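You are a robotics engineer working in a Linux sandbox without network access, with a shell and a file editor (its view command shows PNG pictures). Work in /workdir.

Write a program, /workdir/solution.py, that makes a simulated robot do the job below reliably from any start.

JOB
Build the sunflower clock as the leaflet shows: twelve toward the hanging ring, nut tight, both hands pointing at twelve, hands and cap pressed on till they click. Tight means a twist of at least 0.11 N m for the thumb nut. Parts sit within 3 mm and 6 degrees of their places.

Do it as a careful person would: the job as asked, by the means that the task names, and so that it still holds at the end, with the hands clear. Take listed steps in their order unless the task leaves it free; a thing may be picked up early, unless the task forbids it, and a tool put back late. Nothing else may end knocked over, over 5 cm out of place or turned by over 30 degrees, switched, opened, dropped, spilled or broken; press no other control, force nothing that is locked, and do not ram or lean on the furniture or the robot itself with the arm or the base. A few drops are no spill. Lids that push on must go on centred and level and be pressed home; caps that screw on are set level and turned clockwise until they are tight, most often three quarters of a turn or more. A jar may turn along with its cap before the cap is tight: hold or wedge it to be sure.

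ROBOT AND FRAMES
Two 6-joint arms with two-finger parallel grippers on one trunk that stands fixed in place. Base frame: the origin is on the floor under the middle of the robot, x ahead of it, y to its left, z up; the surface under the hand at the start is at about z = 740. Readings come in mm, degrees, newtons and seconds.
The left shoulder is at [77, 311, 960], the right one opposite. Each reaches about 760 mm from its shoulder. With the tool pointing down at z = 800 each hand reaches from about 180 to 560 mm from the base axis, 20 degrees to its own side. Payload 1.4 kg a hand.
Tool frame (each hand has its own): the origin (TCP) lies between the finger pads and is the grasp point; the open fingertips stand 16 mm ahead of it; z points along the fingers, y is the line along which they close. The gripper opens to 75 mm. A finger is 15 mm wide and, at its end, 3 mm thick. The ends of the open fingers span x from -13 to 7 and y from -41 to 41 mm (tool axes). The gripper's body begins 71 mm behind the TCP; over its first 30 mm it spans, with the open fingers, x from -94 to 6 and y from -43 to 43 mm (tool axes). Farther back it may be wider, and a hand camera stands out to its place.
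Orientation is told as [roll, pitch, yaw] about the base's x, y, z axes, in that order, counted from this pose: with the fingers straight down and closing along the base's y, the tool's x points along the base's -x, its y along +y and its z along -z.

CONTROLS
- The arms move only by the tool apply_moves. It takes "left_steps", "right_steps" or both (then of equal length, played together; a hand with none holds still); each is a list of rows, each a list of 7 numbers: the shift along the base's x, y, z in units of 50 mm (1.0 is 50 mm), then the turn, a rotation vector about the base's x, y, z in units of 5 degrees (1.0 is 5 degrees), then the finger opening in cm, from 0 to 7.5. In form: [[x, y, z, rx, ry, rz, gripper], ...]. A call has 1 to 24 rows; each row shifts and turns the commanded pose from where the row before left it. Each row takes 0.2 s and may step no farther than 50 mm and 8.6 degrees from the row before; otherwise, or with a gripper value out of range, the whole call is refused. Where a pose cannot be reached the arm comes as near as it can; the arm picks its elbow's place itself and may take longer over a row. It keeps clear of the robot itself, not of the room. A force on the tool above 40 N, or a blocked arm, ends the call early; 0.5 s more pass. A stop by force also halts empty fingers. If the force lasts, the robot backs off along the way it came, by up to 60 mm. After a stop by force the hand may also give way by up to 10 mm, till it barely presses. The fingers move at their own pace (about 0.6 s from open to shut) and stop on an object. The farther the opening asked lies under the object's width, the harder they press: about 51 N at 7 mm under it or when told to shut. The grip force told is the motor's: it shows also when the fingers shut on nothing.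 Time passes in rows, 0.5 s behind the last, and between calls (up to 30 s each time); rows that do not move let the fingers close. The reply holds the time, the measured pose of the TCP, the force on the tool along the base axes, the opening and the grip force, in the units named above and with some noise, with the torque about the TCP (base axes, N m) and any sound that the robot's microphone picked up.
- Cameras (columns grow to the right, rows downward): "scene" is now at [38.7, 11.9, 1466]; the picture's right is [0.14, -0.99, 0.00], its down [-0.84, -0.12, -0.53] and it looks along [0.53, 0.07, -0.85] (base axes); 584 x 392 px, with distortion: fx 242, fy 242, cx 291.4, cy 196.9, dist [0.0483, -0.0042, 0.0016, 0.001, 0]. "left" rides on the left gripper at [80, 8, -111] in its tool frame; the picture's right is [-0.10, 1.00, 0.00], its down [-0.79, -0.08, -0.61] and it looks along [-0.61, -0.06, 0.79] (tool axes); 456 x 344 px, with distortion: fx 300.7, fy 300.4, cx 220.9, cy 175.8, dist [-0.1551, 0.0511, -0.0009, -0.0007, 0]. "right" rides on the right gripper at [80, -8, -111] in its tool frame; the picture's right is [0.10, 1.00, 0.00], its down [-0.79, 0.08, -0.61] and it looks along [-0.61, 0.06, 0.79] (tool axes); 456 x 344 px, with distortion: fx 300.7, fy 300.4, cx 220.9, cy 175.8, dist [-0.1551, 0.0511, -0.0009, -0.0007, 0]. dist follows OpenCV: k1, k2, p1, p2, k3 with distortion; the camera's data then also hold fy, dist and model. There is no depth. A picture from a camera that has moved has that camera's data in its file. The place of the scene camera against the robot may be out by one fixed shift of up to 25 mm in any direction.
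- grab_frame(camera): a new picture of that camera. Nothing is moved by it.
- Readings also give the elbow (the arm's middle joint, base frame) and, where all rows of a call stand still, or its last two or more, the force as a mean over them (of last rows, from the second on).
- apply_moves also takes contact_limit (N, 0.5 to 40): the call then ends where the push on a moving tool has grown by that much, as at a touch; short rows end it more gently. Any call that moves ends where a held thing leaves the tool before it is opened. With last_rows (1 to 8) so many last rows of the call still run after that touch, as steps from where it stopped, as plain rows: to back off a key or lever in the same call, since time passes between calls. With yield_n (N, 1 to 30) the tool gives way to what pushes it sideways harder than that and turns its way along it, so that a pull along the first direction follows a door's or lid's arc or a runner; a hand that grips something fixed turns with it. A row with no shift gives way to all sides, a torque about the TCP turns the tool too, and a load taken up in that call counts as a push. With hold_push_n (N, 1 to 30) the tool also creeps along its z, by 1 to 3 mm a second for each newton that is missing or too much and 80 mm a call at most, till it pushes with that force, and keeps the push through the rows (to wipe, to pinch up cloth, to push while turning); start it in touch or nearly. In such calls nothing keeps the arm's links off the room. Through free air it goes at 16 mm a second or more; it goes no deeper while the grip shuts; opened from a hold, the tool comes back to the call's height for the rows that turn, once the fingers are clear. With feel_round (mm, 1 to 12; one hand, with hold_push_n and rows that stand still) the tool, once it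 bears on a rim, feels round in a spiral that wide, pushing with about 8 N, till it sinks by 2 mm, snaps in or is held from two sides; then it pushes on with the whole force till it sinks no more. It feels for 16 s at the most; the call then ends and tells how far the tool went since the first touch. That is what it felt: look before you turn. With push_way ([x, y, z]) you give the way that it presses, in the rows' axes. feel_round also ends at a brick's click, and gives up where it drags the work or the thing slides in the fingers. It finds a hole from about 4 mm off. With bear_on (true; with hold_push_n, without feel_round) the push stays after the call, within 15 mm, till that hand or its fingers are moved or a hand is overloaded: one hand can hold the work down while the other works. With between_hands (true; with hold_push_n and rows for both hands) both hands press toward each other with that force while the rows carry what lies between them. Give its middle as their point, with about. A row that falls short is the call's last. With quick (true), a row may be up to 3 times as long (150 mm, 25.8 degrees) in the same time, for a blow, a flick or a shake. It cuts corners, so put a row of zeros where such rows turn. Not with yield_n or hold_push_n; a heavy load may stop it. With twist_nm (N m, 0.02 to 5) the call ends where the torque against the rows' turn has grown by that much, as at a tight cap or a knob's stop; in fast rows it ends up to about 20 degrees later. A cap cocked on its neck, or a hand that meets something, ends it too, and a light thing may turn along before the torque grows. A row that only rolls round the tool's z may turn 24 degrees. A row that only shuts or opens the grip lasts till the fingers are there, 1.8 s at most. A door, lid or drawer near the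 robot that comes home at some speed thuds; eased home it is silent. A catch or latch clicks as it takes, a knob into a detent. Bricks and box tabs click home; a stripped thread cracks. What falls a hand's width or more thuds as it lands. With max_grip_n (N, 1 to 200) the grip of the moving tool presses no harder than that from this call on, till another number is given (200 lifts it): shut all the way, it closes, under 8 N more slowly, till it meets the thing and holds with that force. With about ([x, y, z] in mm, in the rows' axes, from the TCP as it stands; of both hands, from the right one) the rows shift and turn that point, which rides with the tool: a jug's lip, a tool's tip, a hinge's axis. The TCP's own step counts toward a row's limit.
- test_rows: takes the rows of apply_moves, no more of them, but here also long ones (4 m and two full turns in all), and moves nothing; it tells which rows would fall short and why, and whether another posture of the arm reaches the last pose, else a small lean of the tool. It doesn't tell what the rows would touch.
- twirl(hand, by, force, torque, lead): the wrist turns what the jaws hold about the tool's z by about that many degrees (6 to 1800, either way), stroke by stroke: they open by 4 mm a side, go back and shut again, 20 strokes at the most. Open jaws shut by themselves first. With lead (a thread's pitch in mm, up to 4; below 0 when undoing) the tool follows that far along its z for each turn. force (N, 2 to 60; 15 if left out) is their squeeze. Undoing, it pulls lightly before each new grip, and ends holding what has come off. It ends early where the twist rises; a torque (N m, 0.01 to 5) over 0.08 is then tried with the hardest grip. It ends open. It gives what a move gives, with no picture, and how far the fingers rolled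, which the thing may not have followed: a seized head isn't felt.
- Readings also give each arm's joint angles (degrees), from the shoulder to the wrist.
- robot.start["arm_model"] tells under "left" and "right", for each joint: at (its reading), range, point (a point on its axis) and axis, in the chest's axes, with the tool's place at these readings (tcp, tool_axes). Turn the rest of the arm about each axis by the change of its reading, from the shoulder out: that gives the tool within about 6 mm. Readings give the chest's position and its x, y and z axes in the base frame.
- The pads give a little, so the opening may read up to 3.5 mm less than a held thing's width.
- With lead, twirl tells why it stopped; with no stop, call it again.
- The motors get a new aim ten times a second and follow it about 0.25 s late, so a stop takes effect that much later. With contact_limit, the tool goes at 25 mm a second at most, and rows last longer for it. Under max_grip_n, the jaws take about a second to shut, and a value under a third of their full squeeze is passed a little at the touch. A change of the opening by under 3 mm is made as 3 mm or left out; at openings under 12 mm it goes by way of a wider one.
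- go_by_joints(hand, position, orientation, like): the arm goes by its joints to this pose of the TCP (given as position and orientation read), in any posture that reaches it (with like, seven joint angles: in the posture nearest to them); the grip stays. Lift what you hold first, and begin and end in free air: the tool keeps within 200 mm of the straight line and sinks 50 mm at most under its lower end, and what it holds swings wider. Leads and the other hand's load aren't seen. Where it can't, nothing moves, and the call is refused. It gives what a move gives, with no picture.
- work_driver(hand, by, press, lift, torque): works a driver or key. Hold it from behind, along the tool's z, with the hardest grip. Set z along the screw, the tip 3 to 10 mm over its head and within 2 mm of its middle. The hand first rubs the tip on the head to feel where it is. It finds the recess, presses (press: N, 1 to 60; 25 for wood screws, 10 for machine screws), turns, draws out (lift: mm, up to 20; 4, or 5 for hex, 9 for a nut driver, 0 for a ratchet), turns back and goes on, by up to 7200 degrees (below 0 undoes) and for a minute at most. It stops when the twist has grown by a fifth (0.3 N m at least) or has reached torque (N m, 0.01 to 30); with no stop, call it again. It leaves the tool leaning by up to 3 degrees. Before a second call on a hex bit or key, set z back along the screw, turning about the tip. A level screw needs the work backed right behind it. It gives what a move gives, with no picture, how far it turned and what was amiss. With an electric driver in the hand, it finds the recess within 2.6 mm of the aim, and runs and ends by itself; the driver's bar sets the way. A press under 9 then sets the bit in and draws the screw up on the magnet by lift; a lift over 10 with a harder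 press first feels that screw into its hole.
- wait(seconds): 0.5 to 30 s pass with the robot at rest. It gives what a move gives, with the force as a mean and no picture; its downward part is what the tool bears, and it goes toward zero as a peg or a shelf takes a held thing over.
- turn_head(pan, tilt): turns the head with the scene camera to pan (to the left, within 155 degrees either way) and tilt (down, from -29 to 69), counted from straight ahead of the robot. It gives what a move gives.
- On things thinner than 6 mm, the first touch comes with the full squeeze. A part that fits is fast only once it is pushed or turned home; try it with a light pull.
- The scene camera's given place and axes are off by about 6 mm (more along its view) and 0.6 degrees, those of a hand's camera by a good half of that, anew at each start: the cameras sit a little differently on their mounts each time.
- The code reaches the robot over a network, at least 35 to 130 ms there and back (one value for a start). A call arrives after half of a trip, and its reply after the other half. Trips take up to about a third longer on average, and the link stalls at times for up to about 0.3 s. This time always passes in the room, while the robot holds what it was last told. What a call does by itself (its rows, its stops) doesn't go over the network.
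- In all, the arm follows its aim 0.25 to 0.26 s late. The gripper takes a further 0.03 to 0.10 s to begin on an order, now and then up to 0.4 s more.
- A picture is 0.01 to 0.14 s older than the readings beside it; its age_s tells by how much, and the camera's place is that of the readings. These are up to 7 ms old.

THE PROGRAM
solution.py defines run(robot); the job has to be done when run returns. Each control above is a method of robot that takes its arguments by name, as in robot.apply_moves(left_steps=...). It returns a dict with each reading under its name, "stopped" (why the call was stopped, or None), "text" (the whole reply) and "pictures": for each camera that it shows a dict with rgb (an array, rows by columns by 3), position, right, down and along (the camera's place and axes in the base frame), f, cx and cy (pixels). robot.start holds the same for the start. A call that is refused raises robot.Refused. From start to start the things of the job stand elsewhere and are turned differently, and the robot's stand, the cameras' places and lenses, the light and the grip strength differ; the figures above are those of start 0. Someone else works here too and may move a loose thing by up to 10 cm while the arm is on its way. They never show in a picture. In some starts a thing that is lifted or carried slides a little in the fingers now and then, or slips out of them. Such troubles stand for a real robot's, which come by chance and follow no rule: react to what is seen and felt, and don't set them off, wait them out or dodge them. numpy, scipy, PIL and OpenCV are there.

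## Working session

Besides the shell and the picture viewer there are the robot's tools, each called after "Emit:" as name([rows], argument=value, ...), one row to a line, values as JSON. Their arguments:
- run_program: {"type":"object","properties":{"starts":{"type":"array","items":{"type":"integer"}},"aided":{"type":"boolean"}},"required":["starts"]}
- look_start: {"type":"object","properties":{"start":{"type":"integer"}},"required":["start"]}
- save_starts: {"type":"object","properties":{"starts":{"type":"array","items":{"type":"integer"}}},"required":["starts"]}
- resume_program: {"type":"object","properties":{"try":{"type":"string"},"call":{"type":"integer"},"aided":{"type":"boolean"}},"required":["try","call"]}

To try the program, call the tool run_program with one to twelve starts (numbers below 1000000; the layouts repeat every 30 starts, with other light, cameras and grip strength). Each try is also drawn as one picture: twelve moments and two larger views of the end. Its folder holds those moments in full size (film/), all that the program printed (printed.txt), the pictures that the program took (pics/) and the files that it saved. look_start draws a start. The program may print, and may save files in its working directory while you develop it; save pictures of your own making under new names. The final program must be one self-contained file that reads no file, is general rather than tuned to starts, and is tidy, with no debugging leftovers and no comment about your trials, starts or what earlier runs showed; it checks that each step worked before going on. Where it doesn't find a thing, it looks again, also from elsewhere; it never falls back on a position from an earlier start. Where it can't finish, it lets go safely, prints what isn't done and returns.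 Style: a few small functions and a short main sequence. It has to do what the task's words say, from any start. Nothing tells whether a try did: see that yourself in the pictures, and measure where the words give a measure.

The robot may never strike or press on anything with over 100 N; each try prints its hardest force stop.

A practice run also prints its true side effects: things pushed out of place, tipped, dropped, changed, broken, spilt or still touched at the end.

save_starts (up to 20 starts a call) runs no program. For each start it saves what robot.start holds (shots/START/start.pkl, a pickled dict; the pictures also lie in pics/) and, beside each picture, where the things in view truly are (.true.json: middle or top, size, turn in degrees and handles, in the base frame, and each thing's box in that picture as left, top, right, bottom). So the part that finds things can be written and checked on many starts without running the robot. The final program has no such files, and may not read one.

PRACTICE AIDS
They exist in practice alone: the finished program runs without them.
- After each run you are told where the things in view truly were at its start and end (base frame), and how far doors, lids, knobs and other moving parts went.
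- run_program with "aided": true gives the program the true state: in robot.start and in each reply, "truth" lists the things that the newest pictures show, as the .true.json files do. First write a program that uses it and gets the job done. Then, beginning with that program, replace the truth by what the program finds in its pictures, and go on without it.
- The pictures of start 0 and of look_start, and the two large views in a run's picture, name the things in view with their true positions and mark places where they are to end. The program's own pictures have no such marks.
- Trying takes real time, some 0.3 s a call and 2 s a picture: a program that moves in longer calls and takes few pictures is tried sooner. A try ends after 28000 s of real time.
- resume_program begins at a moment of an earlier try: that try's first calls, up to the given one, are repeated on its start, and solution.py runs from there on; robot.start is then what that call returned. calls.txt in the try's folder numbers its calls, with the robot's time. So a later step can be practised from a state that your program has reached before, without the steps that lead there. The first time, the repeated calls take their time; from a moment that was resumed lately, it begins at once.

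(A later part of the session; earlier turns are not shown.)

```bash
cd /workdir && cat src/a_geometry.py src/b_shapes.py src/d_arm.py
```

```text
"""Builds the sunflower clock: petals, face, thumb nut, hour hand, minute hand, cap.

Lengths are in mm and angles in degrees; a pose is a 4 x 4 matrix in the base frame.
"""
import contextlib
import functools
import itertools
from collections import namedtuple
from operator import itemgetter

import cv2
import numpy as np
from numpy.linalg import inv, norm
from scipy.ndimage import gaussian_filter1d
from scipy.spatial import ConvexHull
from scipy.spatial.transform import Rotation

TABLE, BOARD = 740.0, 749.0
SIDES = {"left": 1, "right": -1}
second = itemgetter(1)


class Missed(Exception):
    """A step did not work out as it should."""


# ---------------------------------------------------------------- poses and joints

def frame(place=(0, 0, 0), yaw=0.0, pitch=0.0, roll=0.0):
    cy, cp, cr = np.cos(np.radians([yaw, pitch, roll]))
    sy, sp, sr = np.sin(np.radians([yaw, pitch, roll]))
    return np.array([[cy * cp, cy * sp * sr - sy * cr, cy * sp * cr + sy * sr, place[0]],
                     [sy * cp, sy * sp * sr + cy * cr, sy * sp * cr - cy * sr, place[1]],
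                     [-sp, cp * sr, cp * cr, place[2]], [0, 0, 0, 1]])


FLIP = frame(pitch=180)
TIP = np.array([2.0, 0, 16])  # middle of the fingertips in the tool frame


def carry(pose, points):
    return np.asarray(points) @ pose[:3, :3].T + pose[:3, 3]


def raised(pose, height):
    return frame((0, 0, height)) @ pose


def level(pose, height):
    return frame((*pose[:2, 3], height), heading(pose))


def unit(vectors):
    return vectors / norm(vectors, axis=-1, keepdims=True)


def wrap(angle, period=360):
    return (angle + period / 2) % period - period / 2


def bearing(vector):
    return np.degrees(np.arctan2(vector[1], vector[0]))


def heading(pose):
    return bearing(pose[:2, 0])


def tilt(pose):
    return np.degrees(np.arccos(np.clip(pose[2, 2], -1, 1)))


def apart(a, b):
    return norm(a[:2, 3] - b[:2, 3])


def nudge(pose, change):
    """The pose shifted and turned (rotation vector) along its own axes."""
    step = frame(change[:3])
    step[:3, :3] = Rotation.from_rotvec(change[3:], degrees=True).as_matrix()
    return pose @ step


def gap(a, b):
    """The change that nudges pose a into pose b."""
    step = inv(a) @ b
    return np.r_[step[:3, 3], Rotation.from_matrix(step[:3, :3]).as_rotvec(degrees=True)]


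def between(a, b, share):
    return nudge(a, share * gap(a, b))


def swung(pose, pivot, place):
    """The pose turned about a pivot till it lies in line with a place."""
    turn = frame(pivot)
    turn[:3, :3] = Rotation.align_vectors([place - pivot], [pose[:3, 3] - pivot])[0].as_matrix()
    return turn @ frame(-pivot) @ pose


def shoulder(side):
    return np.array([60.0, 300 * SIDES[side], 960])


def tool_pose(side, q):
    """Joints: swing, shoulder, elbow, wrist pitch, wrist roll, spin."""
    return (frame(shoulder(side), q[0]) @ frame((20, 0, 0), pitch=q[1]) @ frame((0, 0, 264), pitch=q[2] - 90)
            @ frame((245, 0, 60), pitch=q[3] - 90) @ frame((0, 0, -74), roll=q[4]) @ frame(yaw=q[5])
            @ frame((-44, 0, -166.3)) @ FLIP)


def joints_for(side, pose):
    """The joints that give a tool pose. The arm is never quite stretched: it falls short instead."""
    wrist = carry(pose, (-44, 0, -166.3)) - shoulder(side)
    swing = bearing(wrist)
    turn = frame(yaw=-swing) @ pose @ FLIP
    pitch = np.arctan2(turn[0, 2], turn[2, 2])
    roll, spin = -np.arcsin(turn[1, 2]), np.arctan2(turn[1, 0], turn[1, 1])
    fore, up = np.hypot(245, 60), wrist[2] + 74 * np.cos(pitch)
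    out = min(norm(wrist[:2]) - 20 + 74 * np.sin(pitch), np.sqrt(max(501 ** 2 - up ** 2, 0)))
    bend = np.arccos(np.clip((out ** 2 + up ** 2 - 264 ** 2 - fore ** 2) / (2 * 264 * fore), -1, 1))
    lift = np.arctan2(out, up) - np.arctan2(fore * np.sin(bend), 264 + fore * np.cos(bend))
    elbow = bend + np.arctan2(60, 245)
    return np.r_[swing, np.degrees([lift, elbow, pitch - lift - elbow + np.pi, roll, spin])]


def joint_margin(q):
    """How many degrees the joint nearest to its limit has left."""
    return min(q[1] + 20, q[2] - 43, 160 - q[2], 85 - abs(q[3]), 80 - abs(q[4]), 112 - abs(q[5]))


def rates(function, at):
    """The Jacobian of a function."""
    base = function(at)
    return np.column_stack([(function(at + 1e-3 * e) - base) * 1e3 for e in np.eye(len(at))])



# ---------------------------------------------------------------- shapes of the parts

class Shape:
    """A body made of convex solids, each given as (colour, corner points)."""

    def __init__(self, solids, spacing=2.0):
        self.solids = solids
        self.colours = np.array([colour for colour, _ in solids])
        self.points = np.vstack([points for _, points in solids])
        self.radius = norm(self.points, axis=1).max()
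        hulls = [ConvexHull(points) for _, points in solids]
        planes = [np.unique(hull.equations.round(5), axis=0) for hull in hulls]
        self.first = np.cumsum([0] + [len(p) for p in planes[:-1]])
        self.planes = np.vstack(planes).astype(np.float32)
        self.marks = np.array([[*mark, k] for k, hull in enumerate(hulls) for mark in edge_marks(hull, spacing)])

    def cast(self, eye, rays):
        """Distance and colour of the first solid that each ray meets, in the shape's own axes."""
        normals = self.planes[:, :3]
        slope = rays.astype(np.float32) @ normals.T
        slope[slope == 0] = 1e-9
        reach = -(normals @ eye + self.planes[:, 3]).astype(np.float32) / slope
        enter = np.maximum.reduceat(np.where(slope < 0, reach, 0), self.first, axis=1)
        leave = np.minimum.reduceat(np.where(slope > 0, reach, np.inf), self.first, axis=1)
        enter[enter >= leave] = np.inf
        return enter.min(1), self.colours[enter.argmin(1)]


def edge_marks(hull, spacing):
    """Points along a solid's edges, each with the edge's direction and its two faces' normals."""
    for i, neighbours in enumerate(hull.neighbors):
        for j in neighbours[neighbours > i]:
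            one, other = hull.equations[[i, j], :3]
            if one @ other < 0.9999:
                a, b = hull.points[np.intersect1d(hull.simplices[i], hull.simplices[j])]
                count = max(1, round(norm(b - a) / spacing))
                for share in (np.arange(count) + 0.5) / count:
                    yield [*(a + share * (b - a)), *unit(b - a), *one, *other]


def slab(half_outline, low, high, yaw=0.0):
    """A prism whose outline is mirrored in its x axis."""
    corners = [(x, y * s, z) for x, y in half_outline for s in (1, -1) for z in (low, high)]
    return carry(frame(yaw=yaw), np.unique(corners, axis=0))


def box(*ranges):
    return np.array(list(itertools.product(*ranges)), float)


def lathe(*profile, sides=24):
    angles = np.arange(sides) * 2 * np.pi / sides
    return np.array([(r * np.cos(a), r * np.sin(a), z) for r, z in profile for a in angles])


def clock_hand(colour, blade, bore):
    return Shape([(colour, lathe((9, 0), (9, 8.5), (8.5, 9))), (colour, slab(blade, 0, 3)),
                  ("hole", lathe((bore, 8.9), (bore, 9.05), sides=12))], 1.5)


@functools.cache
def fingers(opening):
    levels = [(16, -2, 0, 3.0), (-10.5, -27, 0.4, 7.5), (-55, -69, 22, 26)]
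    solids = []
    for s in (1, -1):
        rings = [[(x, s * (opening / 2 + y), z) for x, y in ((far, inner), (6, inner), (6, outer), (far, inner + 1))]
                 for z, far, inner, outer in levels]
        solids += [("dark", np.array(rings[0] + rings[1])), ("dark", np.array(rings[1] + rings[2]))]
    return Shape(solids)


PALM = Shape([("palm", box((-94, 10), (-70, 70), (-110, -60)))], 50)
TRAY = Shape([("grey", box((-170, 170), (-420, 420), (TABLE - BOARD, 0)))], 8)
ROUND_TRAY = Shape([("leaflet", box((180, 400), (-215, 215), (0, 300))),
                    ("counter", box((-400, 400), (-900, -585), (0, 220)))], 500)
STAND = Shape([("stand", box((0, 172), (-700, 700), (0, 895)))], 500)

# The clock's origin is the middle of the star's top, with x toward the hanging ring.
STAR = BOARD + 24
RING = np.array([135.0, 0, -3])
SLOTS = [frame(yaw=22.5 + 45 * k) @ frame((85, 0, 0)) for k in range(8)]
FACE_SEAT, NUT_SEAT, HOUR_SEAT, MINUTE_SEAT, CAP_SEAT = (frame((0, 0, z)) for z in (10, 28, 38.7, 50, 59))
BACK_SHAPE = Shape(
    [("foot", lathe((87, -24), (87, -5.5), sides=32)), ("orange", lathe((98.1, -5.5), (98.1, 0), sides=48)),
     ("green", np.vstack([slab([(33.15, 11.15)], 0, 7.35, 22.5 + 45 * k) for k in range(8)])),
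     ("boss", box((-7.8, 7.8), (-7.8, 7.8), (7.35, 23))), ("metal", lathe((4.3, 23), (4.3, 38.7), sides=12)),
     ("metal", lathe((3, 38.7), (3, 50), sides=12)), ("metal", lathe((2, 50), (2, 66), sides=12))]
    + [("orange", slab([(125, 0), (113, 12.4), (102, 20.2), (90, 26.5)], -5.5, 0, 45 * k)) for k in range(8)]
    + [("green", slab([(34.9, 2.4), (59.15, 16.07)], 0, 7.35, 45 * k)) for k in range(8)], 2.5)
PETAL_SHAPE = Shape([
    ("yellow", slab([(-50, 9.85), (-21.6, 6.7)], 0, 10)),
    ("yellow", slab([(-21.6, 11.4), (-8.9, 19.5), (7.9, 22.4), (25.7, 18.4), (40.1, 9), (50, 0)], 0, 10))])
FACE_SHAPE = Shape([("brown", lathe((66, 0), (66, 5), sides=64)), ("brown", lathe((18, 5), (18, 18))),
                    ("hole", box((-8.4, 8.4), (-8.4, 8.4), (17.9, 18.05)))])
NUT_SHAPE = Shape([("brass", lathe((13.3, 0), (14, 0.7), (14, 8.3), (13.3, 9), sides=32)),
                   ("hole", lathe((5, 8.9), (5, 9.05), sides=16))])
HOUR_SHAPE = clock_hand("green", [(6, 2.9), (24.3, 6), (40, 0)], 3.2)
MINUTE_SHAPE = clock_hand("white", [(6, 3), (38, 4), (60, 0)], 2.2)
CAP_SHAPE = Shape([("red", lathe((7.4, 0), (7.5, 9.2), (4, 12)))], 1.5)
LYING_CAP_SHAPE = Shape([("red", carry(frame((-6, 0, 7.5), pitch=90), CAP_SHAPE.points))], 1.5)

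# yaws: the turns to look for; hold: where the fingertips go to grip it; turns: how the hand may stand to it;
# entries: the heights over its seat at which it has to find its way in, each with the aim that this takes
Part = namedtuple("Part", "name shape colour yaws width hold turns entries upright", defaults=[True])
ALL_ROUND, ALONG, ORIGIN = range(0, 360, 15), (0, 180, 155, 205), np.zeros(3)
BACK = Part("clock back", BACK_SHAPE, "green", range(0, 45, 5), 16, np.array([0, 0, 11]), (0, 90, 180, 270), [(0, 0)])
PETAL = Part("petal", PETAL_SHAPE, "yellow", ALL_ROUND, 45, np.array([8, 0, 0]), (180, 0), [(7.35, 0.6)])
FACE = Part("face", FACE_SHAPE, "brown", [0], 36, np.array([0, 0, 5]), ALL_ROUND, [(56, 2), (13, 0.5)])
NUT = Part("thumb nut", NUT_SHAPE, "brass", [0], 28, ORIGIN, [0], [(38, 1.2), (11.7, 0.6)])
HOUR = Part("hour hand", HOUR_SHAPE, "green", ALL_ROUND, 18, ORIGIN, ALONG, [(27.3, 0.6), (11.3, 0.4)])
MINUTE = Part("minute hand", MINUTE_SHAPE, "white", range(0, 360, 10), 18, ORIGIN, ALONG, [(16, 0.4)])
CAP = Part("cap", CAP_SHAPE, "red", [0], 15, ORIGIN, [0], [(7, 0.4)])
CAP_ON_SIDE = CAP._replace(shape=LYING_CAP_SHAPE, turns=(0, 180), upright=False)
CAP_ON_TOP = CAP._replace(turns=ALL_ROUND, upright=False)


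# ---------------------------------------------------------------- moving

CRUISE = 885.0  # height of the tool between places
STIFFNESS = np.array([80, 80, 80, 20, 20, 10]) * 1000 * np.radians(1) ** 2  # N mm for one degree squared
FRICTION = np.array([[-0.5, -1.9, -1.1, -1.15, -0.75, -0.7], [0.5, 1.3, 1.1, 1.15, 0.75, 0.7]])
LIMITS = np.array([140, 110, 170, 85.5, 85, 116])
HOME = np.array([0, 30, 90, 60, 0, 0])


class Arm:
    """An arm whose readings are off by errors, and whose aim has to lead them against friction."""

    def __init__(self, robot, side):
        self.robot, self.side = robot, side
        self.errors, self.leads, self.clicked = np.zeros(9), FRICTION.copy(), False
        self.read(robot.start)
        self.aim, self.opening = self.joints, 75.0
        self.held, self.hold, self.picture = None, None, None
        picture = robot.start["pictures"][side]
        self.gains = white_balance(picture)
        self.mount = self.told_mount = inv(self.pose) @ camera_pose(picture)

    @property
    def pose(self):
        return self.pose_at(self.joints, self.errors)

    @property
    def bears(self):
        """Whether the shoulder leans on something."""
        return (self.aim - self.joints)[1] > 2.3

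    @property
    def twist(self):
        """The clockwise twist of the wrist in N m, friction included: the mean of what its motor and its lag tell."""
        return (self.torque - 0.175 * (self.aim - self.joints)[5]) / 2

    def offset(self, errors):
        """The errors are six joint angles and a shift; in the home posture the angles don't move the tool."""
        return errors[6:] + (tool_pose(self.side, HOME) - tool_pose(self.side, HOME + errors[:6]))[:3, 3]

    def pose_at(self, q, errors):
        """The tool's true pose at some joint readings."""
        return frame(self.offset(errors)) @ tool_pose(self.side, q + errors[:6])

    def joints_at(self, pose):
        """The joint readings that bring the tool truly to a pose, or as near as is safe."""
        pose = tool_pose(self.side, np.clip(joints_for(self.side, pose), -LIMITS, LIMITS))
        return np.clip(joints_for(self.side, frame(-self.offset(self.errors)) @ pose) - self.errors[:6], -LIMITS, LIMITS)

    def read(self, reply):
        s, side = SIDES[self.side], self.side
        a = reply[side + "_joint angles"]
        q = np.array([-s * a[0], a[1], a[3], a[4], s * (a[5] - 90), s * a[6]])
        miss = reply[side + "_position"] - tool_pose(side, q)[:3, 3]
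        self.joints = q + np.linalg.pinv(rates(lambda x: tool_pose(side, x)[:3, 3], q)) @ miss
        self.width, self.force, self.angles = reply[side + "_width"], np.array(reply[side + "_wrist_force"]), a
        self.torque = reply[side + "_ft_torque"][2]
        self.listen(reply)

    def listen(self, reply):
        self.clicked |= "snap" in reply["text"] or "click" in reply["text"]
        return reply

    def play(self, aims, rest=1):
        """Sends the aim through a list of joint vectors, a row each where the step allows."""
        poses, rows = [tool_pose(self.side, q) for q in (self.aim, *aims, *[aims[-1]] * rest)], []
        for a, b in zip(poses, poses[1:]):
            shift, turn = b[:3, 3] - a[:3, 3], a[:3, :3] @ gap(a, b)[3:]
            count = int(max(norm(shift) / 49, norm(turn) / 8.5)) + 1
            rows += [[*(shift / count / 50), *(turn / count / 5), self.opening / 10]] * count
        self.aim, self.picture = aims[-1], None
        for first in range(0, len(rows), 24):
            reply = self.robot.apply_moves(**{self.side + "_steps": np.array(rows[first:first + 24]).tolist()})
            self.read(reply)
            if reply["stopped"] or "now the measured one" in reply["text"]:
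                self.aim = self.joints
                raise Missed(f"the {self.side} arm was stopped: {reply['stopped']}")

    def renew_aim(self):
        """Tells the aim outright, since it drifts when it is told by steps."""
        pose = tool_pose(self.side, self.aim)
        turn = Rotation.from_matrix((pose @ FLIP)[:3, :3]).as_euler("xyz", degrees=True)
        with contextlib.suppress(self.robot.Refused):
            self.read(self.robot.go_by_joints(hand=self.side, position=pose[:3, 3].tolist(),
                                              orientation=turn.tolist(), like=self.angles))

    def follow(self, path, rest=1, learn=True):
        """Takes the joints along a path, and learns how far each one lags."""
        aims, aim, last, run = [], self.aim, self.joints, np.zeros(6)
        for q in path:
            step = np.where(abs(q - last) > np.where((q - last) * run > 0, 0, 0.06), q - last, 0)
            run = np.where(step * run < 0, 0, run) + step
            aim = np.where(step != 0, q + np.where(step > 0, self.leads[1], self.leads[0]), aim)
            last = last + step
            aims.append(aim)
        self.play(aims, rest)
        if learn:
            lag = np.clip(self.aim - self.joints, FRICTION - 0.8, FRICTION + 0.8)
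            self.leads += (run * [[-1], [1]] > 1) * (lag - self.leads) / 2

    def edge(self, point, shift, turn=0.0):
        """Shifts a point of the tool a little: sideways and round with the wrist, down with the shoulder."""
        def place(q):
            pose = self.pose_at(q, self.errors)
            return np.r_[carry(pose, point), wrap(heading(pose) - facing)]

        facing, step, lag = heading(self.pose), np.zeros(6), self.aim - self.joints
        slopes = rates(place, self.joints)
        step[1] = shift[2] / slopes[2, 1]
        step[3:] = np.linalg.solve(slopes[[0, 1, 3], 3:], (np.r_[shift, turn] - slopes @ step)[[0, 1, 3]])
        step[5] *= turn != 0
        step[3:5] = np.linalg.solve(slopes[:2, 3:5], shift[:2] - slopes[:2, [1, 5]] @ step[[1, 5]])
        lead = 0.7 * np.where(step > 0, self.leads[1], self.leads[0])
        lag = np.where((abs(step) > 0.04) & ((lead - lag) * step > 0), lead, lag)
        lag[3:] = np.clip(lag, *(1.3 * self.leads))[3:]
        lag[[0, 2]] = 0
        self.play([self.joints + lag + step], rest=1)

    def settle(self, point, place, tolerance=0.8):
        """Edges a point of the tool to a place near it, and no higher than it is."""
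        for _ in range(5):
            miss = place - carry(self.pose, point)
            if norm(miss[:2]) < tolerance and miss[2] > -2:
                return
            self.edge(point, np.r_[miss[:2], min(miss[2], 0)])

    def push(self, force, rest=1):
        """Bears down with a force in newtons, without a sideways part."""
        give = -force * rates(lambda q: tool_pose(self.side, q)[2:3, 3], self.joints)[0] / STIFFNESS
        end = self.joints + give + np.clip(give, *self.leads)
        self.play(np.linspace(self.aim, end, int(abs(end - self.aim).max() / 1.5) + 2)[1:], rest)

    def press(self, force):
        """Bears down by the arm's own control, which can press harder."""
        self.picture = None
        rows = [[0] * 6 + [self.opening / 10]] * 12
        self.read(self.robot.apply_moves(**{self.side + "_steps": rows}, hold_push_n=force, push_way=[0, 0, -1]))
        self.aim = self.joints
        self.renew_aim()

    def above(self, pose, height, point=TIP):
        """A pose from which shoulder and wrist alone lower a point of the tool straight down into another."""
        q, place = self.joints_at(pose), carry(pose, point) + (0, 0, height)
        for _ in range(3):
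            slopes = rates(lambda x: carry(self.pose_at(x, self.errors), point), q)[:, [1, 3, 4]]
            q[[1, 3, 4]] += np.linalg.solve(slopes, place - carry(self.pose_at(q, self.errors), point))
        return self.pose_at(q, self.errors)

    def line(self, start, end, speed):
        """The joints along a straight way, which begins and ends slowly."""
        change, swing = gap(start, end), abs(self.joints_at(end) - self.joints_at(start))[:3].max()
        count = int(max(norm(change[:3]) / speed, norm(change[3:]) / 6, swing * 6 / speed) * 1.5) + 2
        shares = np.sin(np.arange(1, count + 1) / count * np.pi / 2) ** 2
        return [self.joints_at(between(start, end, share)) for share in shares]

    def slide(self, pose, speed=20, **options):
        self.follow(self.line(self.pose, pose, speed), **options)

    def travel(self, pose):
        """Goes up, over at cruising height, and down to a pose."""
        over = [raised(end, max(0, CRUISE - end[2, 3])) for end in (self.pose, pose)]
        start, end = (joints_for(self.side, p) for p in over)
        count = int(max(apart(*over) / 40, abs(end - start).max() / 7)) + 1
        across = [tool_pose(self.side, q) for q in np.linspace(start, end, count + 1)[1:]]
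        self.follow(self.line(self.pose, over[0], 40)
                    + [self.joints_at(raised(p, max(0, CRUISE - p[2, 3]))) for p in across]
                    + self.line(over[1], pose, 40), rest=0)
        self.renew_aim()

    def park(self):
        away = frame((270, 440 * SIDES[self.side], 1010), pitch=-15) @ FLIP
        if apart(self.pose, away) > 25:
            self.travel(away)

    def set_opening(self, opening):
        self.opening = opening
        self.play([self.aim], rest=1)

    def look(self, things=()):
        self.picture = self.picture or self.listen(self.robot.grab_frame(camera=self.side))["pictures"][self.side]
        self.joints = joints_for(self.side, camera_pose(self.picture) @ inv(self.told_mount))
        own = [(fingers(round(self.width)), self.pose), (PALM, self.pose)]
        return View(self.picture, self.gains, self.pose @ self.mount, [*own, *things])

    def find_fingers(self):
        """Finds out how the camera sits, from where it sees the open fingers."""
        view = self.look()
        shape = view.things.pop(0)[0]
        seen, share = fit([view], shape, self.pose, (5, 5, 5, 0.3, 0.3, 0.3), (20, 12, 8, 5, 3, 2, 2))
        if share > 0.4:
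            self.mount = inv(seen) @ view.pose
```

```bash
cd /workdir && cat src/c_vision.py; cat dev/traces.py dev/shim.py
```

```text
# ---------------------------------------------------------------- seeing

def ramp(value, zero, one):
    return np.clip((value - zero) / (one - zero), 0, 1)


TINTS = {  # how much a hue, saturation and brightness look like each colour, from 0 to 1
    "yellow": lambda h, s, v: ramp(s * h, 8, 38) * (0.4 + 0.6 * ramp(h, 34, 42)) * ramp(h, 88, 70) * ramp(v, 0.1, 0.35),
    "green": lambda h, s, v: ramp(h, 50, 90) * ramp(h, 180, 150) * ramp(s, 0.1, 0.28),
    "orange": lambda h, s, v: ramp(h, 70, 48) * ramp(h, 10, 22) * ramp(s, 0.15, 0.85),
    "brass": lambda h, s, v: ramp(h, 70, 52) * ramp(h, 28, 38) * ramp(s, 0.3, 0.75) * ramp(v, 1.3, 0.5),
    "brown": lambda h, s, v: ramp(h, 44, 28) * ramp(h, -25, -5) * ramp(s, 0.08, 0.3) * ramp(v, 0.8, 0.45),
    "red": lambda h, s, v: ramp(abs(h), 20, 6) * ramp(s, 0.25, 0.65),
    "white": lambda h, s, v: ramp(v, 0.3, 1.0) * ramp(s, 0.45, 0.2),
    "grey": lambda h, s, v: ramp(s, 0.32, 0.2) * ramp(v, 0.15, 0.22) * ramp(v, 0.66, 0.56),
    "dark": lambda h, s, v: ramp(v, 0.6, 0.15) * ramp(s, 0.8, 0.3),
    "hole": lambda h, s, v: 1 - v ** 0.4,
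}


def tint(rgb, colour):
    h, s, v = np.moveaxis(cv2.cvtColor(np.float32(rgb), cv2.COLOR_RGB2HSV), -1, 0)
    return TINTS[colour](wrap(h - 90) + 90, s, v)


def white_balance(picture):
    rgb = picture["rgb"] / 255
    grey = rgb[(tint(rgb, "grey") > 0.5) & (rgb.max(2) > 0.3)]
    return np.median(grey[:, 1:2] / grey, axis=0) if len(grey) > 500 else np.ones(3)


def camera_pose(picture):
    pose = frame(picture["position"])
    pose[:3, :3] = Rotation.from_matrix(np.c_[picture["right"], picture["down"], picture["along"]]).as_matrix()
    return pose


class View:
    """A picture, the pose it was taken from, and the (shape, pose) pairs known to stand in it."""

    def __init__(self, picture, gains, pose, things=()):
        rgb = np.float32(picture["rgb"]) / 255
        self.rgb = np.float32(np.clip(rgb * (gains + (1 - gains) * ramp(rgb, 0.9, 1)), 0, 1))
        self.focal = np.array([picture["f"], picture.get("fy", picture["f"])])
        self.centre = np.array([picture["cx"], picture["cy"]])
        self.distortion = picture.get("dist", np.zeros(5))
        self.pose, self.things = pose, list(things)

    @property
    def eye(self):
        return self.pose[:3, 3]

    def project(self, points):
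        local = carry(inv(self.pose), points)
        x, y = np.moveaxis(np.clip(local[..., :2] / np.maximum(local[..., 2:], 1e-3), -3, 3), -1, 0)
        k1, k2, p1, p2, k3 = self.distortion
        rr = np.minimum(x * x + y * y, 3)
        scale = 1 + rr * (k1 + rr * (k2 + rr * k3))
        return np.stack([x * scale + 2 * p1 * x * y + p2 * (rr + 2 * x * x),
                         y * scale + 2 * p2 * x * y + p1 * (rr + 2 * y * y)], -1) * self.focal + self.centre

    def sample(self, pixels):
        return cv2.remap(self.rgb, np.float32(pixels), None, cv2.INTER_CUBIC,
                         borderMode=cv2.BORDER_REPLICATE).clip(0, 1)

    def covers(self, pixels):
        return np.all((pixels > 4) & (pixels < np.array(self.rgb.shape[1::-1]) - 5), axis=-1)

    def cast(self, points, extra=()):
        """Along the rays through the points: how far behind each the first thing lies, and its colour."""
        rays = points - self.eye
        ways = unit(rays)
        depth, colour = np.full(len(rays), np.inf), np.full(len(rays), "", "U8")
        for shape, pose in [*self.things, *extra]:
            eye = carry(inv(pose), self.eye)
            near = np.flatnonzero((ways @ (self.eye - pose[:3, 3])) ** 2 > eye @ eye - shape.radius ** 2)
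            distance, hit = shape.cast(eye, ways[near] @ pose[:3, :3])
            first = distance < depth[near]
            depth[near[first]], colour[near[first]] = distance[first], hit[first]
        return depth - norm(rays, axis=1), colour

    def look_up(self, points, room=-8):
        """The colours at a 2-D array of points, and which of them are in view with some room behind them."""
        pixels = self.project(points)
        free = self.cast(points.reshape(-1, 3))[0].reshape(points.shape[:2]) > room
        return self.sample(pixels), self.covers(pixels) & free


def outline(view, shape, pose):
    """The marks on a shape's visible outline, with their colours and outward normals in the picture."""
    points = carry(pose, shape.marks[:, :3])
    way, one, other = (shape.marks[:, i:i + 3] @ pose[:3, :3].T for i in (3, 6, 9))
    rays = points - view.eye
    index = np.flatnonzero(((one * rays).sum(1) * (other * rays).sum(1) < 0) & view.covers(view.project(points)))
    points, rays, way = points[index], rays[index], way[index]
    out = unit(np.cross(rays, way))
    out *= (np.sign((out * (one + other)[index]).sum(1)) * (rays @ view.pose[:3, 2]) / view.focal[0])[:, None]
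    colours = shape.colours[shape.marks[index, 12].astype(int)]
    keep = np.isin(colours, [*TINTS, "metal"])
    for offset, allowance in ((-2.5, 10), (-1, 4), (1, 10), (3, 10)):
        behind, seen = view.cast(points + offset * out, [(shape, pose)])
        keep &= ((seen == colours) == (offset < 0)) & (behind > -allowance - 3 * norm(offset * out, axis=1))
    pixels = view.project(points)
    normals = unit(view.project(points + 0.1 * way) - pixels)[:, ::-1] * [1, -1]
    normals *= np.sign((normals * (view.project(points + out) - pixels)).sum(1))[:, None]
    return shape.marks[index[keep], :3], colours[keep], pixels[keep], normals[keep]


def find_edges(view, colours, pixels, normals, reach):
    """Along each normal: the offset in pixels at which the colour ends, and how sure that is."""
    steps = np.arange(-reach - 3, reach + 3.01, 0.5)
    lines = pixels[:, None] + steps[:, None] * normals[:, None]
    strips = sum(view.sample(lines + k * normals[:, None, ::-1] * [1, -1]) for k in (-1, 0, 1)) / 3
    drop = np.full(strips.shape[:2], 0.12)
    for colour in set(colours) - {"metal"}:
        own = tint(strips[colours == colour], colour)
        drop[colours == colour] = -6.3 * gaussian_filter1d(own, 2.5, axis=1, order=1)
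    slope = norm(gaussian_filter1d(strips, 1.2, axis=1, order=1), axis=2)
    peak = (slope >= np.roll(slope, 1, 1)) & (slope > np.roll(slope, -1, 1)) & (abs(steps) <= reach)
    best = (peak * drop * np.sqrt(slope) * np.exp(-0.5 * (steps / reach) ** 2)).argmax(1).clip(1, len(steps) - 2)
    row = np.arange(len(best))
    before, at, after = (slope[row, best + k] for k in (-1, 0, 1))
    fine = np.clip((before - after) / np.minimum(before - 2 * at + after, -1e-9), -1, 1) / 4
    return steps[best] + fine, ramp(drop[row, best], 0.02, 0.16) * ramp(at, 0.003, 0.012) * peak[row, best]


def edge_terms(view, shape, pose, reach):
    """Per outline mark: how it moves with the pose, how far off it is, and its weight."""
    marks, colours, pixels, normals = outline(view, shape, pose)
    if len(marks) == 0:
        return np.zeros((0, 8))
    slopes = rates(lambda change: (view.project(carry(nudge(pose, change), marks)) * normals).sum(1), np.zeros(6))
    return np.column_stack([slopes, *find_edges(view, colours, pixels, normals, reach)])


def fit(views, shape, guess, slack, reaches=(12, 8, 5, 3, 2, 2), axes=np.eye(4)):
    """The pose near a guess that lays the shape's outline on the pictures' edges, and the share that agrees.

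    The slack tells how far the pose may stray along and round some axes that are fixed to the shape.
    """
    pose, stray = guess, rates(lambda change: gap(axes, nudge(np.eye(4), change) @ axes) / slack, np.zeros(6))
    pull = stray.T @ stray
    for reach in reaches:
        terms = np.vstack([edge_terms(view, shape, pose, reach) for view in views])
        if len(terms) < 12:
            return pose, 0.0
        slopes, offsets, sure = terms[:, :6], terms[:, 6], terms[:, 7]
        change, back = np.zeros(6), gap(pose, guess)
        for scale in np.geomspace(reach, reach / 5, 6):
            weights = sure / (1 + ((offsets - slopes @ change) / scale) ** 2) ** 2
            change = np.linalg.solve(slopes.T @ (slopes * weights[:, None]) + pull,
                                     slopes.T @ (weights * offsets) + pull @ back)
        pose = nudge(pose, change)
    return pose, float(np.mean((sure > 0.2) & (abs(offsets - slopes @ change) < 1)))


def fit_round(view, shape, guess, slack, axes=np.eye(4)):
    """A close fit at the guess or, if that agrees clearly less, the best of some looser fits round it."""
    pose, share = fit([view], shape, guess, slack, (4, 3, 2, 2), axes)
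    if share > 0.8:
        return pose, share
    starts = [frame(view.pose[:3, :2] @ shift) @ guess for shift in box((-4, 0, 4), (-4, 0, 4))]
    other = max((fit([view], shape, start, slack, (10, 6, 4, 2, 2), axes) for start in starts), key=second)
    return other if other[1] > share + 0.12 else (pose, share)


def stencil(shape, colour, yaw, slant, step):
    """What a shape covers of a plan view, seen at a slant, and a band round that."""
    solids = [carry(frame(yaw=yaw), points) for own, points in shape.solids if own == colour]
    flat = [(points[:, :2] + points[:, 2:] * slant) / step for points in solids]
    band = max(2, round(6 / step))
    half = int(max(abs(points).max() for points in flat)) + band + 2
    inner = np.zeros((2 * half + 1, 2 * half + 1), np.uint8)
    for points in flat:
        cv2.fillConvexPoly(inner, cv2.convexHull(np.int32((points + half) * 16)), 1, shift=4)
    grown = cv2.dilate(inner, cv2.getStructuringElement(cv2.MORPH_ELLIPSE, (2 * band + 1, 2 * band + 1)))
    return np.float32(inner), np.float32(grown - inner)


def search(view, shape, colour, yaws, middle, half, step):
    """Yields (score, pose), best first, where the picture, laid flat, has a patch of that colour and shape."""
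    x, y = np.meshgrid(*(np.arange(-reach, reach, step) for reach in half))
    points = np.stack([x, y, 0 * x], -1) + middle
    rgb, seen = view.look_up(points, 15)
    seen = cv2.erode(np.float32(seen), np.ones((5, 5)))
    wide = np.ones((int(shape.points[:, 1].max() / step) * 2 + 5,) * 2)
    own = cv2.morphologyEx(np.float32(tint(rgb, colour) * seen), cv2.MORPH_TOPHAT, wide)
    ray = middle - view.eye
    scores = []
    for yaw in yaws:
        means = []
        for mask in stencil(shape, colour, yaw, ray[:2] / max(-ray[2], 20), step):
            total, area = (cv2.filter2D(image, -1, mask, borderType=cv2.BORDER_CONSTANT) for image in (own, seen))
            means.append((total / np.maximum(area, 0.5), area / mask.sum()))
        scores.append((means[0][0] - means[1][0]) * ramp(means[0][1], 0.2, 0.8) * ramp(means[1][1], 0.1, 0.5))
    best, turn = np.max(scores, 0), np.argmax(scores, 0)
    while best.max() > 0:
        at = np.unravel_index(best.argmax(), best.shape)
        pose = frame(points[at], yaws[turn[at]])
        yield float(best[at]), pose
        best[norm(carry(inv(pose), points) / (1.3, 0.8, 1), axis=2) < shape.radius] = 0


Sighting = namedtuple("Sighting", "pose score part")


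def closer_look(view, part, pose, slack, reaches):
    """Fits a part to a patch of its colour, in each way that it may lie there."""
    guesses = [(part, pose)] + [(part, pose @ frame((10, 0, 0), 180))] * (part is PETAL)
    if part is CAP:
        guesses += [(CAP_ON_SIDE, pose @ frame(yaw=yaw)) for yaw in range(0, 360, 30)]
    pose, share, part = max(((*fit([view], kind.shape, guess, slack, reaches), kind) for kind, guess in guesses),
                            key=lambda one: one[1] + 0.05 * one[2].upright)
    if part is CAP:
        middle, rim = view.sample(view.project(carry(pose, [lathe((1, 12)), lathe((5, 12))])))[..., 0].mean(1)
        part = CAP_ON_TOP if middle < 0.55 * rim else CAP
    if part is FACE:
        pose, match = toward_twelve(view, pose)
        share *= ramp(match, 0.2, 0.5)
    return Sighting(pose, share, part)


def spot(view, part, middle, half, step, count, resting):
    """The likeliest few sightings of a part; resting(pose) tells the height and slack it has there."""
    found = []
    reaches = np.geomspace(2 + max(6, part.shape.radius / 7) * view.focal[0] / norm(middle - view.eye), 2, 5)
    for score, pose in itertools.islice(search(view, part.shape, part.colour, part.yaws, middle, half, step), count):
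        height, slack = resting(pose)
        ray = pose[:3, 3] - view.eye
        seen = closer_look(view, part, frame(ray * (height - pose[2, 3]) / ray[2]) @ pose, slack, reaches)
        found.append(seen._replace(score=min(2 * score, 1) * seen.score))
    return sorted(found, key=second, reverse=True)


def toward_ring(view, clock):
    """A clock pose, turned so that it points at the hanging ring."""
    circles = np.array([lathe((radius, 0)) + RING for radius in (12, 5, 19)])
    shifted = np.vstack([circles + (x, y, 0) for x in (-2, 0, 2) for y in (-2, 0, 2)])

    def contrast(pose):
        rgb, seen = view.look_up(carry(pose, shifted))
        on, inside, outside = np.moveaxis(rgb[..., 2].reshape(9, 3, -1), 1, 0)
        return np.mean(on - np.maximum(inside, outside), axis=1).max() * seen.mean()

    return max((clock @ frame(yaw=yaw) for yaw in range(0, 360, 45)), key=contrast)


@functools.cache
def dial():
    """Points in rings round the face, and how light its numerals and its pointer make each."""
    drawing, font = np.zeros((700, 700), np.float32), cv2.FONT_HERSHEY_SIMPLEX
    for hour in range(1, 13):
        width, height = cv2.getTextSize(str(hour), font, 2.6, 10)[0]
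        x, y = 350 + 258 * np.sin(hour * np.pi / 6), 350 - 258 * np.cos(hour * np.pi / 6)
        cv2.putText(drawing, str(hour), (int(x - width / 2) + 3, int(y + height / 2) - 4), font, 2.6, 1, 10)
    cv2.fillConvexPoly(drawing, np.array([(350, 145), (325, 190), (375, 190)]), 1)
    points = np.array([lathe((radius, 5.5), sides=720) for radius in range(28, 63)])
    pixels = np.float32(350 - 5 * points[..., 1::-1])
    light = cv2.remap(cv2.GaussianBlur(drawing, (0, 0), 5), pixels, None, cv2.INTER_LINEAR)
    return points, light - light.mean()


def toward_twelve(view, face):
    """A face pose, turned so that it points at the twelve, and how well the numerals match."""
    points, drawn = dial()
    rgb, seen = view.look_up(carry(face, points))
    light = (rgb[..., 2] - rgb[..., 2][seen].sum() / max(seen.sum(), 1)) * seen
    match = np.fft.irfft(np.fft.rfft(light) * np.fft.rfft(drawn).conj()).sum(0)
    return face @ frame(yaw=match.argmax() / 2), match.max() / (norm(light) * norm(drawn) + 1e-9)

ret = lambda r, pre, *a, **k: say("  ->", brief(r))
for _n in "centre_clock set_petal set_face set_nut tighten_nut press_on shift_clock fetch set_down drag approach insert lift free_hand".split():
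    trace(None, _n)
trace(None, "close_in", ret, before=False, mark=False)
trace(None, "mount")
trace(None, "misfit", lambda r, pre, b, arm, th, seat: say("  misfit", th.part.name, gap(b.clock.pose @ seat, r[0]), r[1], r[2], "share", NOW["share"], true_gap(th, b, seat)), before=False, mark=False)
trace(None, "stroke", lambda r, pre, b, arm, a, e, h: say("   stroke", e, "tw", arm.twist, "Tz", arm.torque, "lag", arm.aim - arm.joints, "w", arm.width, "F", arm.force, "grip", NOW["reply"].get(arm.side + "_finger_force"), "tip", carry(inv(b.clock.pose) @ arm.pose, TIP), "head", heading(b.clock.pose), [(t["centre"], t["yaw"], t["tilt"]) for t in NOW["truth"] if t["name"] == "thumb nut"]), before=False, mark=False)
trace(Arm, "push", lambda r, pre, arm, f, *a: say("   push", f, arm.clicked, "z", arm.held and (arm.pose @ arm.hold)[2, 3] - STAR, "lag", arm.aim - arm.joints, "F", arm.force), before=False, mark=False)
trace(Arm, "press", lambda r, pre, arm, f, *a: say("   press", f, arm.clicked, "z", arm.held and (arm.pose @ arm.hold)[2, 3] - STAR, "F", arm.force), before=False, mark=False)
trace(Bench, "read_dial", lambda r, pre, b, arm: say("  dial", r, "clock", pp(b.clock.pose)), before=False, mark=False)
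trace(Bench, "gather")
_follow = Arm.follow
def follow_(arm, path, rest=1, learn=True):
    _follow(arm, path, rest, learn)
    if arm.opening == 0 and not arm.held:
        say("   poke tip", carry(arm.pose, TIP), "aimed", carry(arm.pose_at(path[-1], arm.errors), TIP), "F", arm.force)
Arm.follow = follow_
_tighten = tighten_nut
def tighten_nut(b):
    NOW["quiet"] = 1
    try:
        return _tighten(b)
    finally:
        NOW["quiet"] = 0
trace(None, "pick", lambda r, pre, b, th, arm, tool: say("  picked at", carry(inv(th.pose) @ arm.pose, TIP), "w", arm.width, "F", arm.force), before=False, mark=False)
trace(Bench, "sight_clock", lambda r, pre, b, arm, *a, **k: NOW.get("quiet") or say("  clock", pp(b.clock.pose), "d", gap(pre["clock"], b.clock.pose), "tilt", tilt(b.clock.pose), "share", NOW["share"], true_near(b.clock, b.clock.pose)), before=False, mark=False)
trace(Bench, "learn_errors", lambda r, pre, b, arm, *a, **k: say("  errors", arm.errors, "clock", pp(b.clock.pose), "tilt", tilt(b.clock.pose)), before=False, mark=False)
trace(Bench, "sight", lambda r, pre, b, arm, th: say("  sight", brief(th), NOW["share"]), before=False, mark=False)
_lower = lower
def lower(*a, **k):
    NOW["quiet"] = 1
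    try:
        r = _lower(*a, **k)
        say("  lower ->", r)
        return r
    finally:
        NOW["quiet"] = 0
trace(Bench, "sight_hold", lambda r, pre, b, arm, *a, **k: say("  hold", np.r_[arm.hold[:3, 3]], "d", gap(pre["holds"][b.arms.index(arm)], arm.hold), "share", NOW["share"], "at", pp(arm.pose @ arm.hold), "tilt", tilt(arm.pose @ arm.hold), true_near(arm.held, arm.pose @ arm.hold)), before=False, mark=False)
trace(Bench, "locate", lambda r, pre, b, arm, th: say("  located", brief(th), "tilt", tilt(th.pose), true_near(th, th.pose)), before=False, mark=False)
trace(Bench, "survey", lambda r, pre, b, *a: say("survey missing", [p.name for p in LOOSE if b.missing(p)], "tray", pp(b.tray), "clock", pp(b.clock.pose), *[brief(t) for t in b.loose]), before=False, mark=False)
trace(Arm, "find_fingers", lambda r, pre, arm: say("  mount", gap(arm.told_mount, arm.mount), NOW["share"]), before=False, mark=False)
trace(Arm, "edge", lambda r, pre, arm, point, shift, turn=0: say("     edge", np.array2string(shift, precision=2), turn * 1.0, "z", carry(arm.pose, point)[2] - STAR, "sh", NOW["share"], "lag", arm.aim - arm.joints, "F", arm.force), before=False, mark=False)
_run = run


def run(robot):
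    robot = Spy(robot)
    t0 = time.time()
    try:
        if "main" in globals():
            main(restore(RESUME, robot) if RESUME else Bench(robot))
        else:
            if RESUME:
                Bench.__init__ = lambda self, robot: (vars(self).update(vars(restore(RESUME, robot))), NOW.update(bench=self))[0]
                Bench.calibrate = lambda self: None
            _run(robot)
    except Exception:
        say(traceback.format_exc())
        print(traceback.format_exc()[-700:])
    finally:
        if NOW["bench"] and NOW["bench"].clock.pose is not None:
            MARKS.append((NOW["n"], "end", state(NOW["bench"])))
        dump()
        print("calls", NOW["n"], "sim", NOW["t"], "real", round(time.time() - t0), "cpu", round(time.process_time()))


# ---------------------------------------------------------------- development shim
import pickle, time, os, traceback, base64, zlib
np.set_printoptions(precision=1, suppress=True, linewidth=200)
LOG, FITS, MARKS = [], [], []
NOW = {"t": 0.0, "n": 0, "pic": 0, "truth": [], "bench": None, "loud": True}
ALL_PARTS = {p.name: p for p in (BACK, PETAL, FACE, NUT, HOUR, MINUTE, CAP)}
ALL_PARTS.update(side=CAP_ON_SIDE, top=CAP_ON_TOP)
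part_key = lambda p: next(k for k, v in ALL_PARTS.items() if v is p)
RESUME = None
TRUE_NAMES = {"petal": "wooden petal", "face": "seed face", "cap": "end cap"}


def shape_name(shape):
    for k, v in globals().items():
        if v is shape:
            return k
    for w in range(-3, 80):
        if fingers(w) is shape:
            return f"fingers({w})"


class Spy:
    def __init__(self, robot):
        self.real, self.start, self.Refused = robot, robot.start, robot.Refused

    def __getattr__(self, name):
        if name.startswith("__") or name == "real":

        def call(**kw):
            r = getattr(self.real, name)(**kw)
            NOW["n"] += 1
            NOW["t"] = r.get("t", NOW["t"])
            NOW["reply"] = r
            if r.get("pictures"):
                NOW["pic"] = NOW["n"]
                NOW["truth"] = r.get("truth", [])
            b = NOW["bench"]
            LOG.append((NOW["n"], name, kw, {k: v for k, v in r.items() if k != "pictures"},
                        b and [(a.aim.copy(), a.errors.copy()) for a in b.arms]))
            extra = [l for l in r["text"].split("\n") if l and not l.startswith(("left_", "right_", "chest", "head", "t:")) and "joints allow" not in l and "stops so far" not in l]
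            if extra and name != "grab_frame":
                say("   >>", name, " | ".join(extra)[:300])
            return r
        return call


def say(*a):
    line = " ".join(str(x) for x in [f"[{NOW['n']} {NOW['t']:.0f}s]", *[round(float(x), 2) if isinstance(x, (float, np.floating)) else x for x in a]])
    with open("say.txt", "a") as f:
        f.write(line + "\n")


def pp(P):
    return np.r_[P[:3, 3], heading(P)]


def true_near(thing, pose):
    t = [t for t in NOW["truth"] if t["name"] == TRUE_NAMES.get(thing.part.name, thing.part.name)]
    if not t:
        return ""
    t = min(t, key=lambda t: norm(np.array(t["centre"]) - pose[:3, 3]))
    return f"true {t['centre']} {t['yaw']} tilt {t['tilt']}"


def true_gap(thing, b, seat):
    """true offset of the part's middle from where the seat would put it, in the seat's axes"""
    c = [t for t in NOW["truth"] if t["name"] == "clock back"]
    t = [t for t in NOW["truth"] if t["name"] == TRUE_NAMES.get(thing.part.name, thing.part.name)]
    if not c or not t:
        return ""
    goal = frame((*c[0]["centre"][:2], STAR), c[0]["yaw"] + 90) @ frame((-12, 0, 0)) @ seat
    t = min(t, key=lambda t: norm(np.array(t["centre"]) - goal[:3, 3]))
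    mid = (thing.part.shape.points.max(0) + thing.part.shape.points.min(0)) / 2
    return f"TRUE {carry(inv(goal), t['centre']) - mid} yaw {wrap(t['yaw'] + (0 if thing.part is PETAL else 90) - heading(goal)):.0f} tilt {t['tilt']}"


def state(b):
    things = [b.clock, *b.loose, *b.mounted]
    idx = lambda t: ([i for i, u in enumerate(things) if u is t] + [None])[0]
    return pickle.dumps(dict(
        bench={k: v for k, v in vars(b).items() if k not in ("robot", "arms", "clock", "loose", "mounted", "gone")},
        things=[{**vars(t), "part": part_key(t.part)} for t in things], nloose=len(b.loose),
        arms=[{**{k: v for k, v in vars(a).items() if k not in ("robot", "picture")}, "held": idx(a.held)} for a in b.arms], n=NOW["n"], t=NOW["t"]))


def restore(blob, robot):
    d = pickle.loads(blob)
    b = Bench.__new__(Bench)
    vars(b).update(d["bench"], robot=robot, gone=[])
    things = []
    for t in d["things"]:
        th = Thing(ALL_PARTS[t["part"]], t["pose"])
        vars(th).update({k: v for k, v in t.items() if k != "part"})
        things.append(th)
    b.clock, b.loose, b.mounted = things[0], things[1:1 + d["nloose"]], things[1 + d["nloose"]:]
    for t in b.mounted:
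        t.pose = next((s for s in SLOTS if np.allclose(s, t.pose)), t.pose)
    b.arms = []
    for a in d["arms"]:
        arm = Arm.__new__(Arm)
        vars(arm).update(a, robot=robot, picture=None, held=None if a["held"] is None else things[a["held"]])
        b.arms.append(arm)
    NOW["n"], NOW["t"], NOW["bench"] = d["n"], d["t"], b
    return b


def dump():
    pickle.dump(dict(log=LOG, fits=FITS, marks=MARKS), open("log.pkl", "wb"))


def brief(x):
    if isinstance(x, Thing):
        return f"{part_key(x.part)}{pp(x.pose)}"
    if isinstance(x, Arm):
        return x.side[0].upper()
    if isinstance(x, Part):
        return x.name
    if isinstance(x, Plan):
        return f"{x.kind} {x.arm.side[0].upper()} tool{pp(x.tool @ FLIP)} lean {tilt(x.tool @ FLIP):.0f} to{pp(x.target)}"
    if isinstance(x, np.ndarray):
        return str(pp(x) if x.shape == (4, 4) else x)
    if isinstance(x, (tuple, list)):
        return "(" + " ".join(brief(y) for y in x) + ")"
    if isinstance(x, (float, np.floating)):
        return f"{x:.2f}"
    if isinstance(x, Bench) or callable(x):
        return ""
    return str(x)


def trace(owner, name, after=None, before=True, mark=True):
    ns = globals() if owner is None else None
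    f = ns.get(name) if ns else getattr(owner, name, None)
    if f is None:
        return

    @functools.wraps(f)
    def g(*a, **k):
        if mark and NOW["bench"] and NOW["bench"].clock.pose is not None:
            MARKS.append((NOW["n"], name, state(NOW["bench"])))
        if before:
            say(name, *[brief(x) for x in a])
        pre = NOW["bench"] and dict(clock=NOW["bench"].clock.pose, holds=[x.hold for x in NOW["bench"].arms])
        try:
            r = f(*a, **k)
        except Missed as e:
            if not getattr(e, "told", 0):
                say("  MISSED in", name, e)
                e.told = 1
            raise
        if after:
            after(r, pre, *a, **k)
        return r
    if ns:
        ns[name] = g
    else:
        setattr(owner, name, g)


_fit = fit


def fit(views, shape, guess, slack, reaches=(12, 8, 5, 3, 2, 2), axes=np.eye(4)):
    pose, share = _fit(views, shape, guess, slack, reaches, axes)
    FITS.append(dict(n=NOW["pic"], views=[(getattr(v, "number", None), v.pose.copy(), [(shape_name(s), p.copy()) for s, p in v.things]) for v in views],
                     shape=shape_name(shape), guess=guess.copy(), slack=slack, reaches=reaches, axes=axes, pose=pose, share=share))
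    NOW["share"] = share
    return pose, share


_fit_round = fit_round


def fit_round(*a, **k):
    r = _fit_round(*a, **k)
    NOW["share"] = r[1]
    FITS.append({**next(f for f in FITS[::-1] if f["pose"] is r[0]), "chosen": 1})
    return r


_view = View.__init__


def _view_init(self, *a, **k):
    _view(self, *a, **k)
    self.number = NOW["pic"]


View.__init__ = _view_init
_bench = Bench.__init__


def _bench_init(self, robot):
    _bench(self, robot)
    NOW["bench"] = self


Bench.__init__ = _bench_init
```

```bash
cd /workdir && cat dev/say.sh dev/hi.sh; grep -n "press_on\|MISSED" runs/035_start17/say.txt | head -30; grep -n "press_on\|MISSED" runs/035_start21/say.txt | head -30
```

```text
#!/bin/bash
# say.sh try [from-call] [width] [to-call]
d=/workdir/runs/$1; [ -d $d ] || d=$(ls -d /workdir/runs/$1* | head -1)
awk -v n=${2:-0} -v m=${4:-999999} '/^\[/{k=substr($1,2)+0} k>=n && k<=m' $d/say.txt | cut -c1-${3:-200}
#!/bin/bash
# hi.sh try [from] [to] [width]: the main lines only
./say.sh $1 ${2:-0} ${4:-170} ${3:-999999} | grep -v "  edge\|  errors\|\]   clock \|  sight \|  hold \|lower ->\|\] insert\|\] approach\|\] lift\|\] mount\|  mount \|\] set_down\|picked at\|\] fetch\|\] free_hand\|   stroke\|   push"
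218:[305 371s]   MISSED in locate the petal is not where it was
572:[793 1035s] press_on  hour hand
615:[849 1089s] press_on  minute hand
655:[900 1139s] press_on  cap
891:[1351 1424s]   MISSED in insert the cap did not go in
895:[1361 1442s] press_on  cap
982:[1513 1554s]   MISSED in insert the cap did not go in
986:[1523 1572s] press_on  cap
1138:[1803 1747s]   MISSED in insert the cap did not go in
1142:[1813 1765s] press_on  cap
1293:[2091 1943s]   MISSED in insert the cap did not go in
1297:[2101 1961s] press_on  cap
1442:[2367 2132s]   MISSED in insert the cap did not go in
26:[42 58s]   MISSED in sight the petal is not where it was
589:[824 1032s] press_on  hour hand
625:[866 1078s] press_on  minute hand
760:[1117 1239s]   MISSED in insert the minute hand did not go in
764:[1128 1258s] press_on  minute hand
815:[1197 1330s] press_on  cap
968:[1483 1515s]   MISSED in insert the cap did not go in
972:[1493 1533s] press_on  cap
1056:[1629 1629s]   MISSED in press_on the cap did not click
1060:[1639 1647s] press_on  cap
1197:[1891 1831s]   MISSED in insert the cap did not go in
1201:[1901 1849s] press_on  cap
1347:[2173 2017s]   MISSED in insert the cap did not go in
1351:[2183 2035s] press_on  cap
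1494:[2440 2201s]   MISSED in press_on the cap did not click
```

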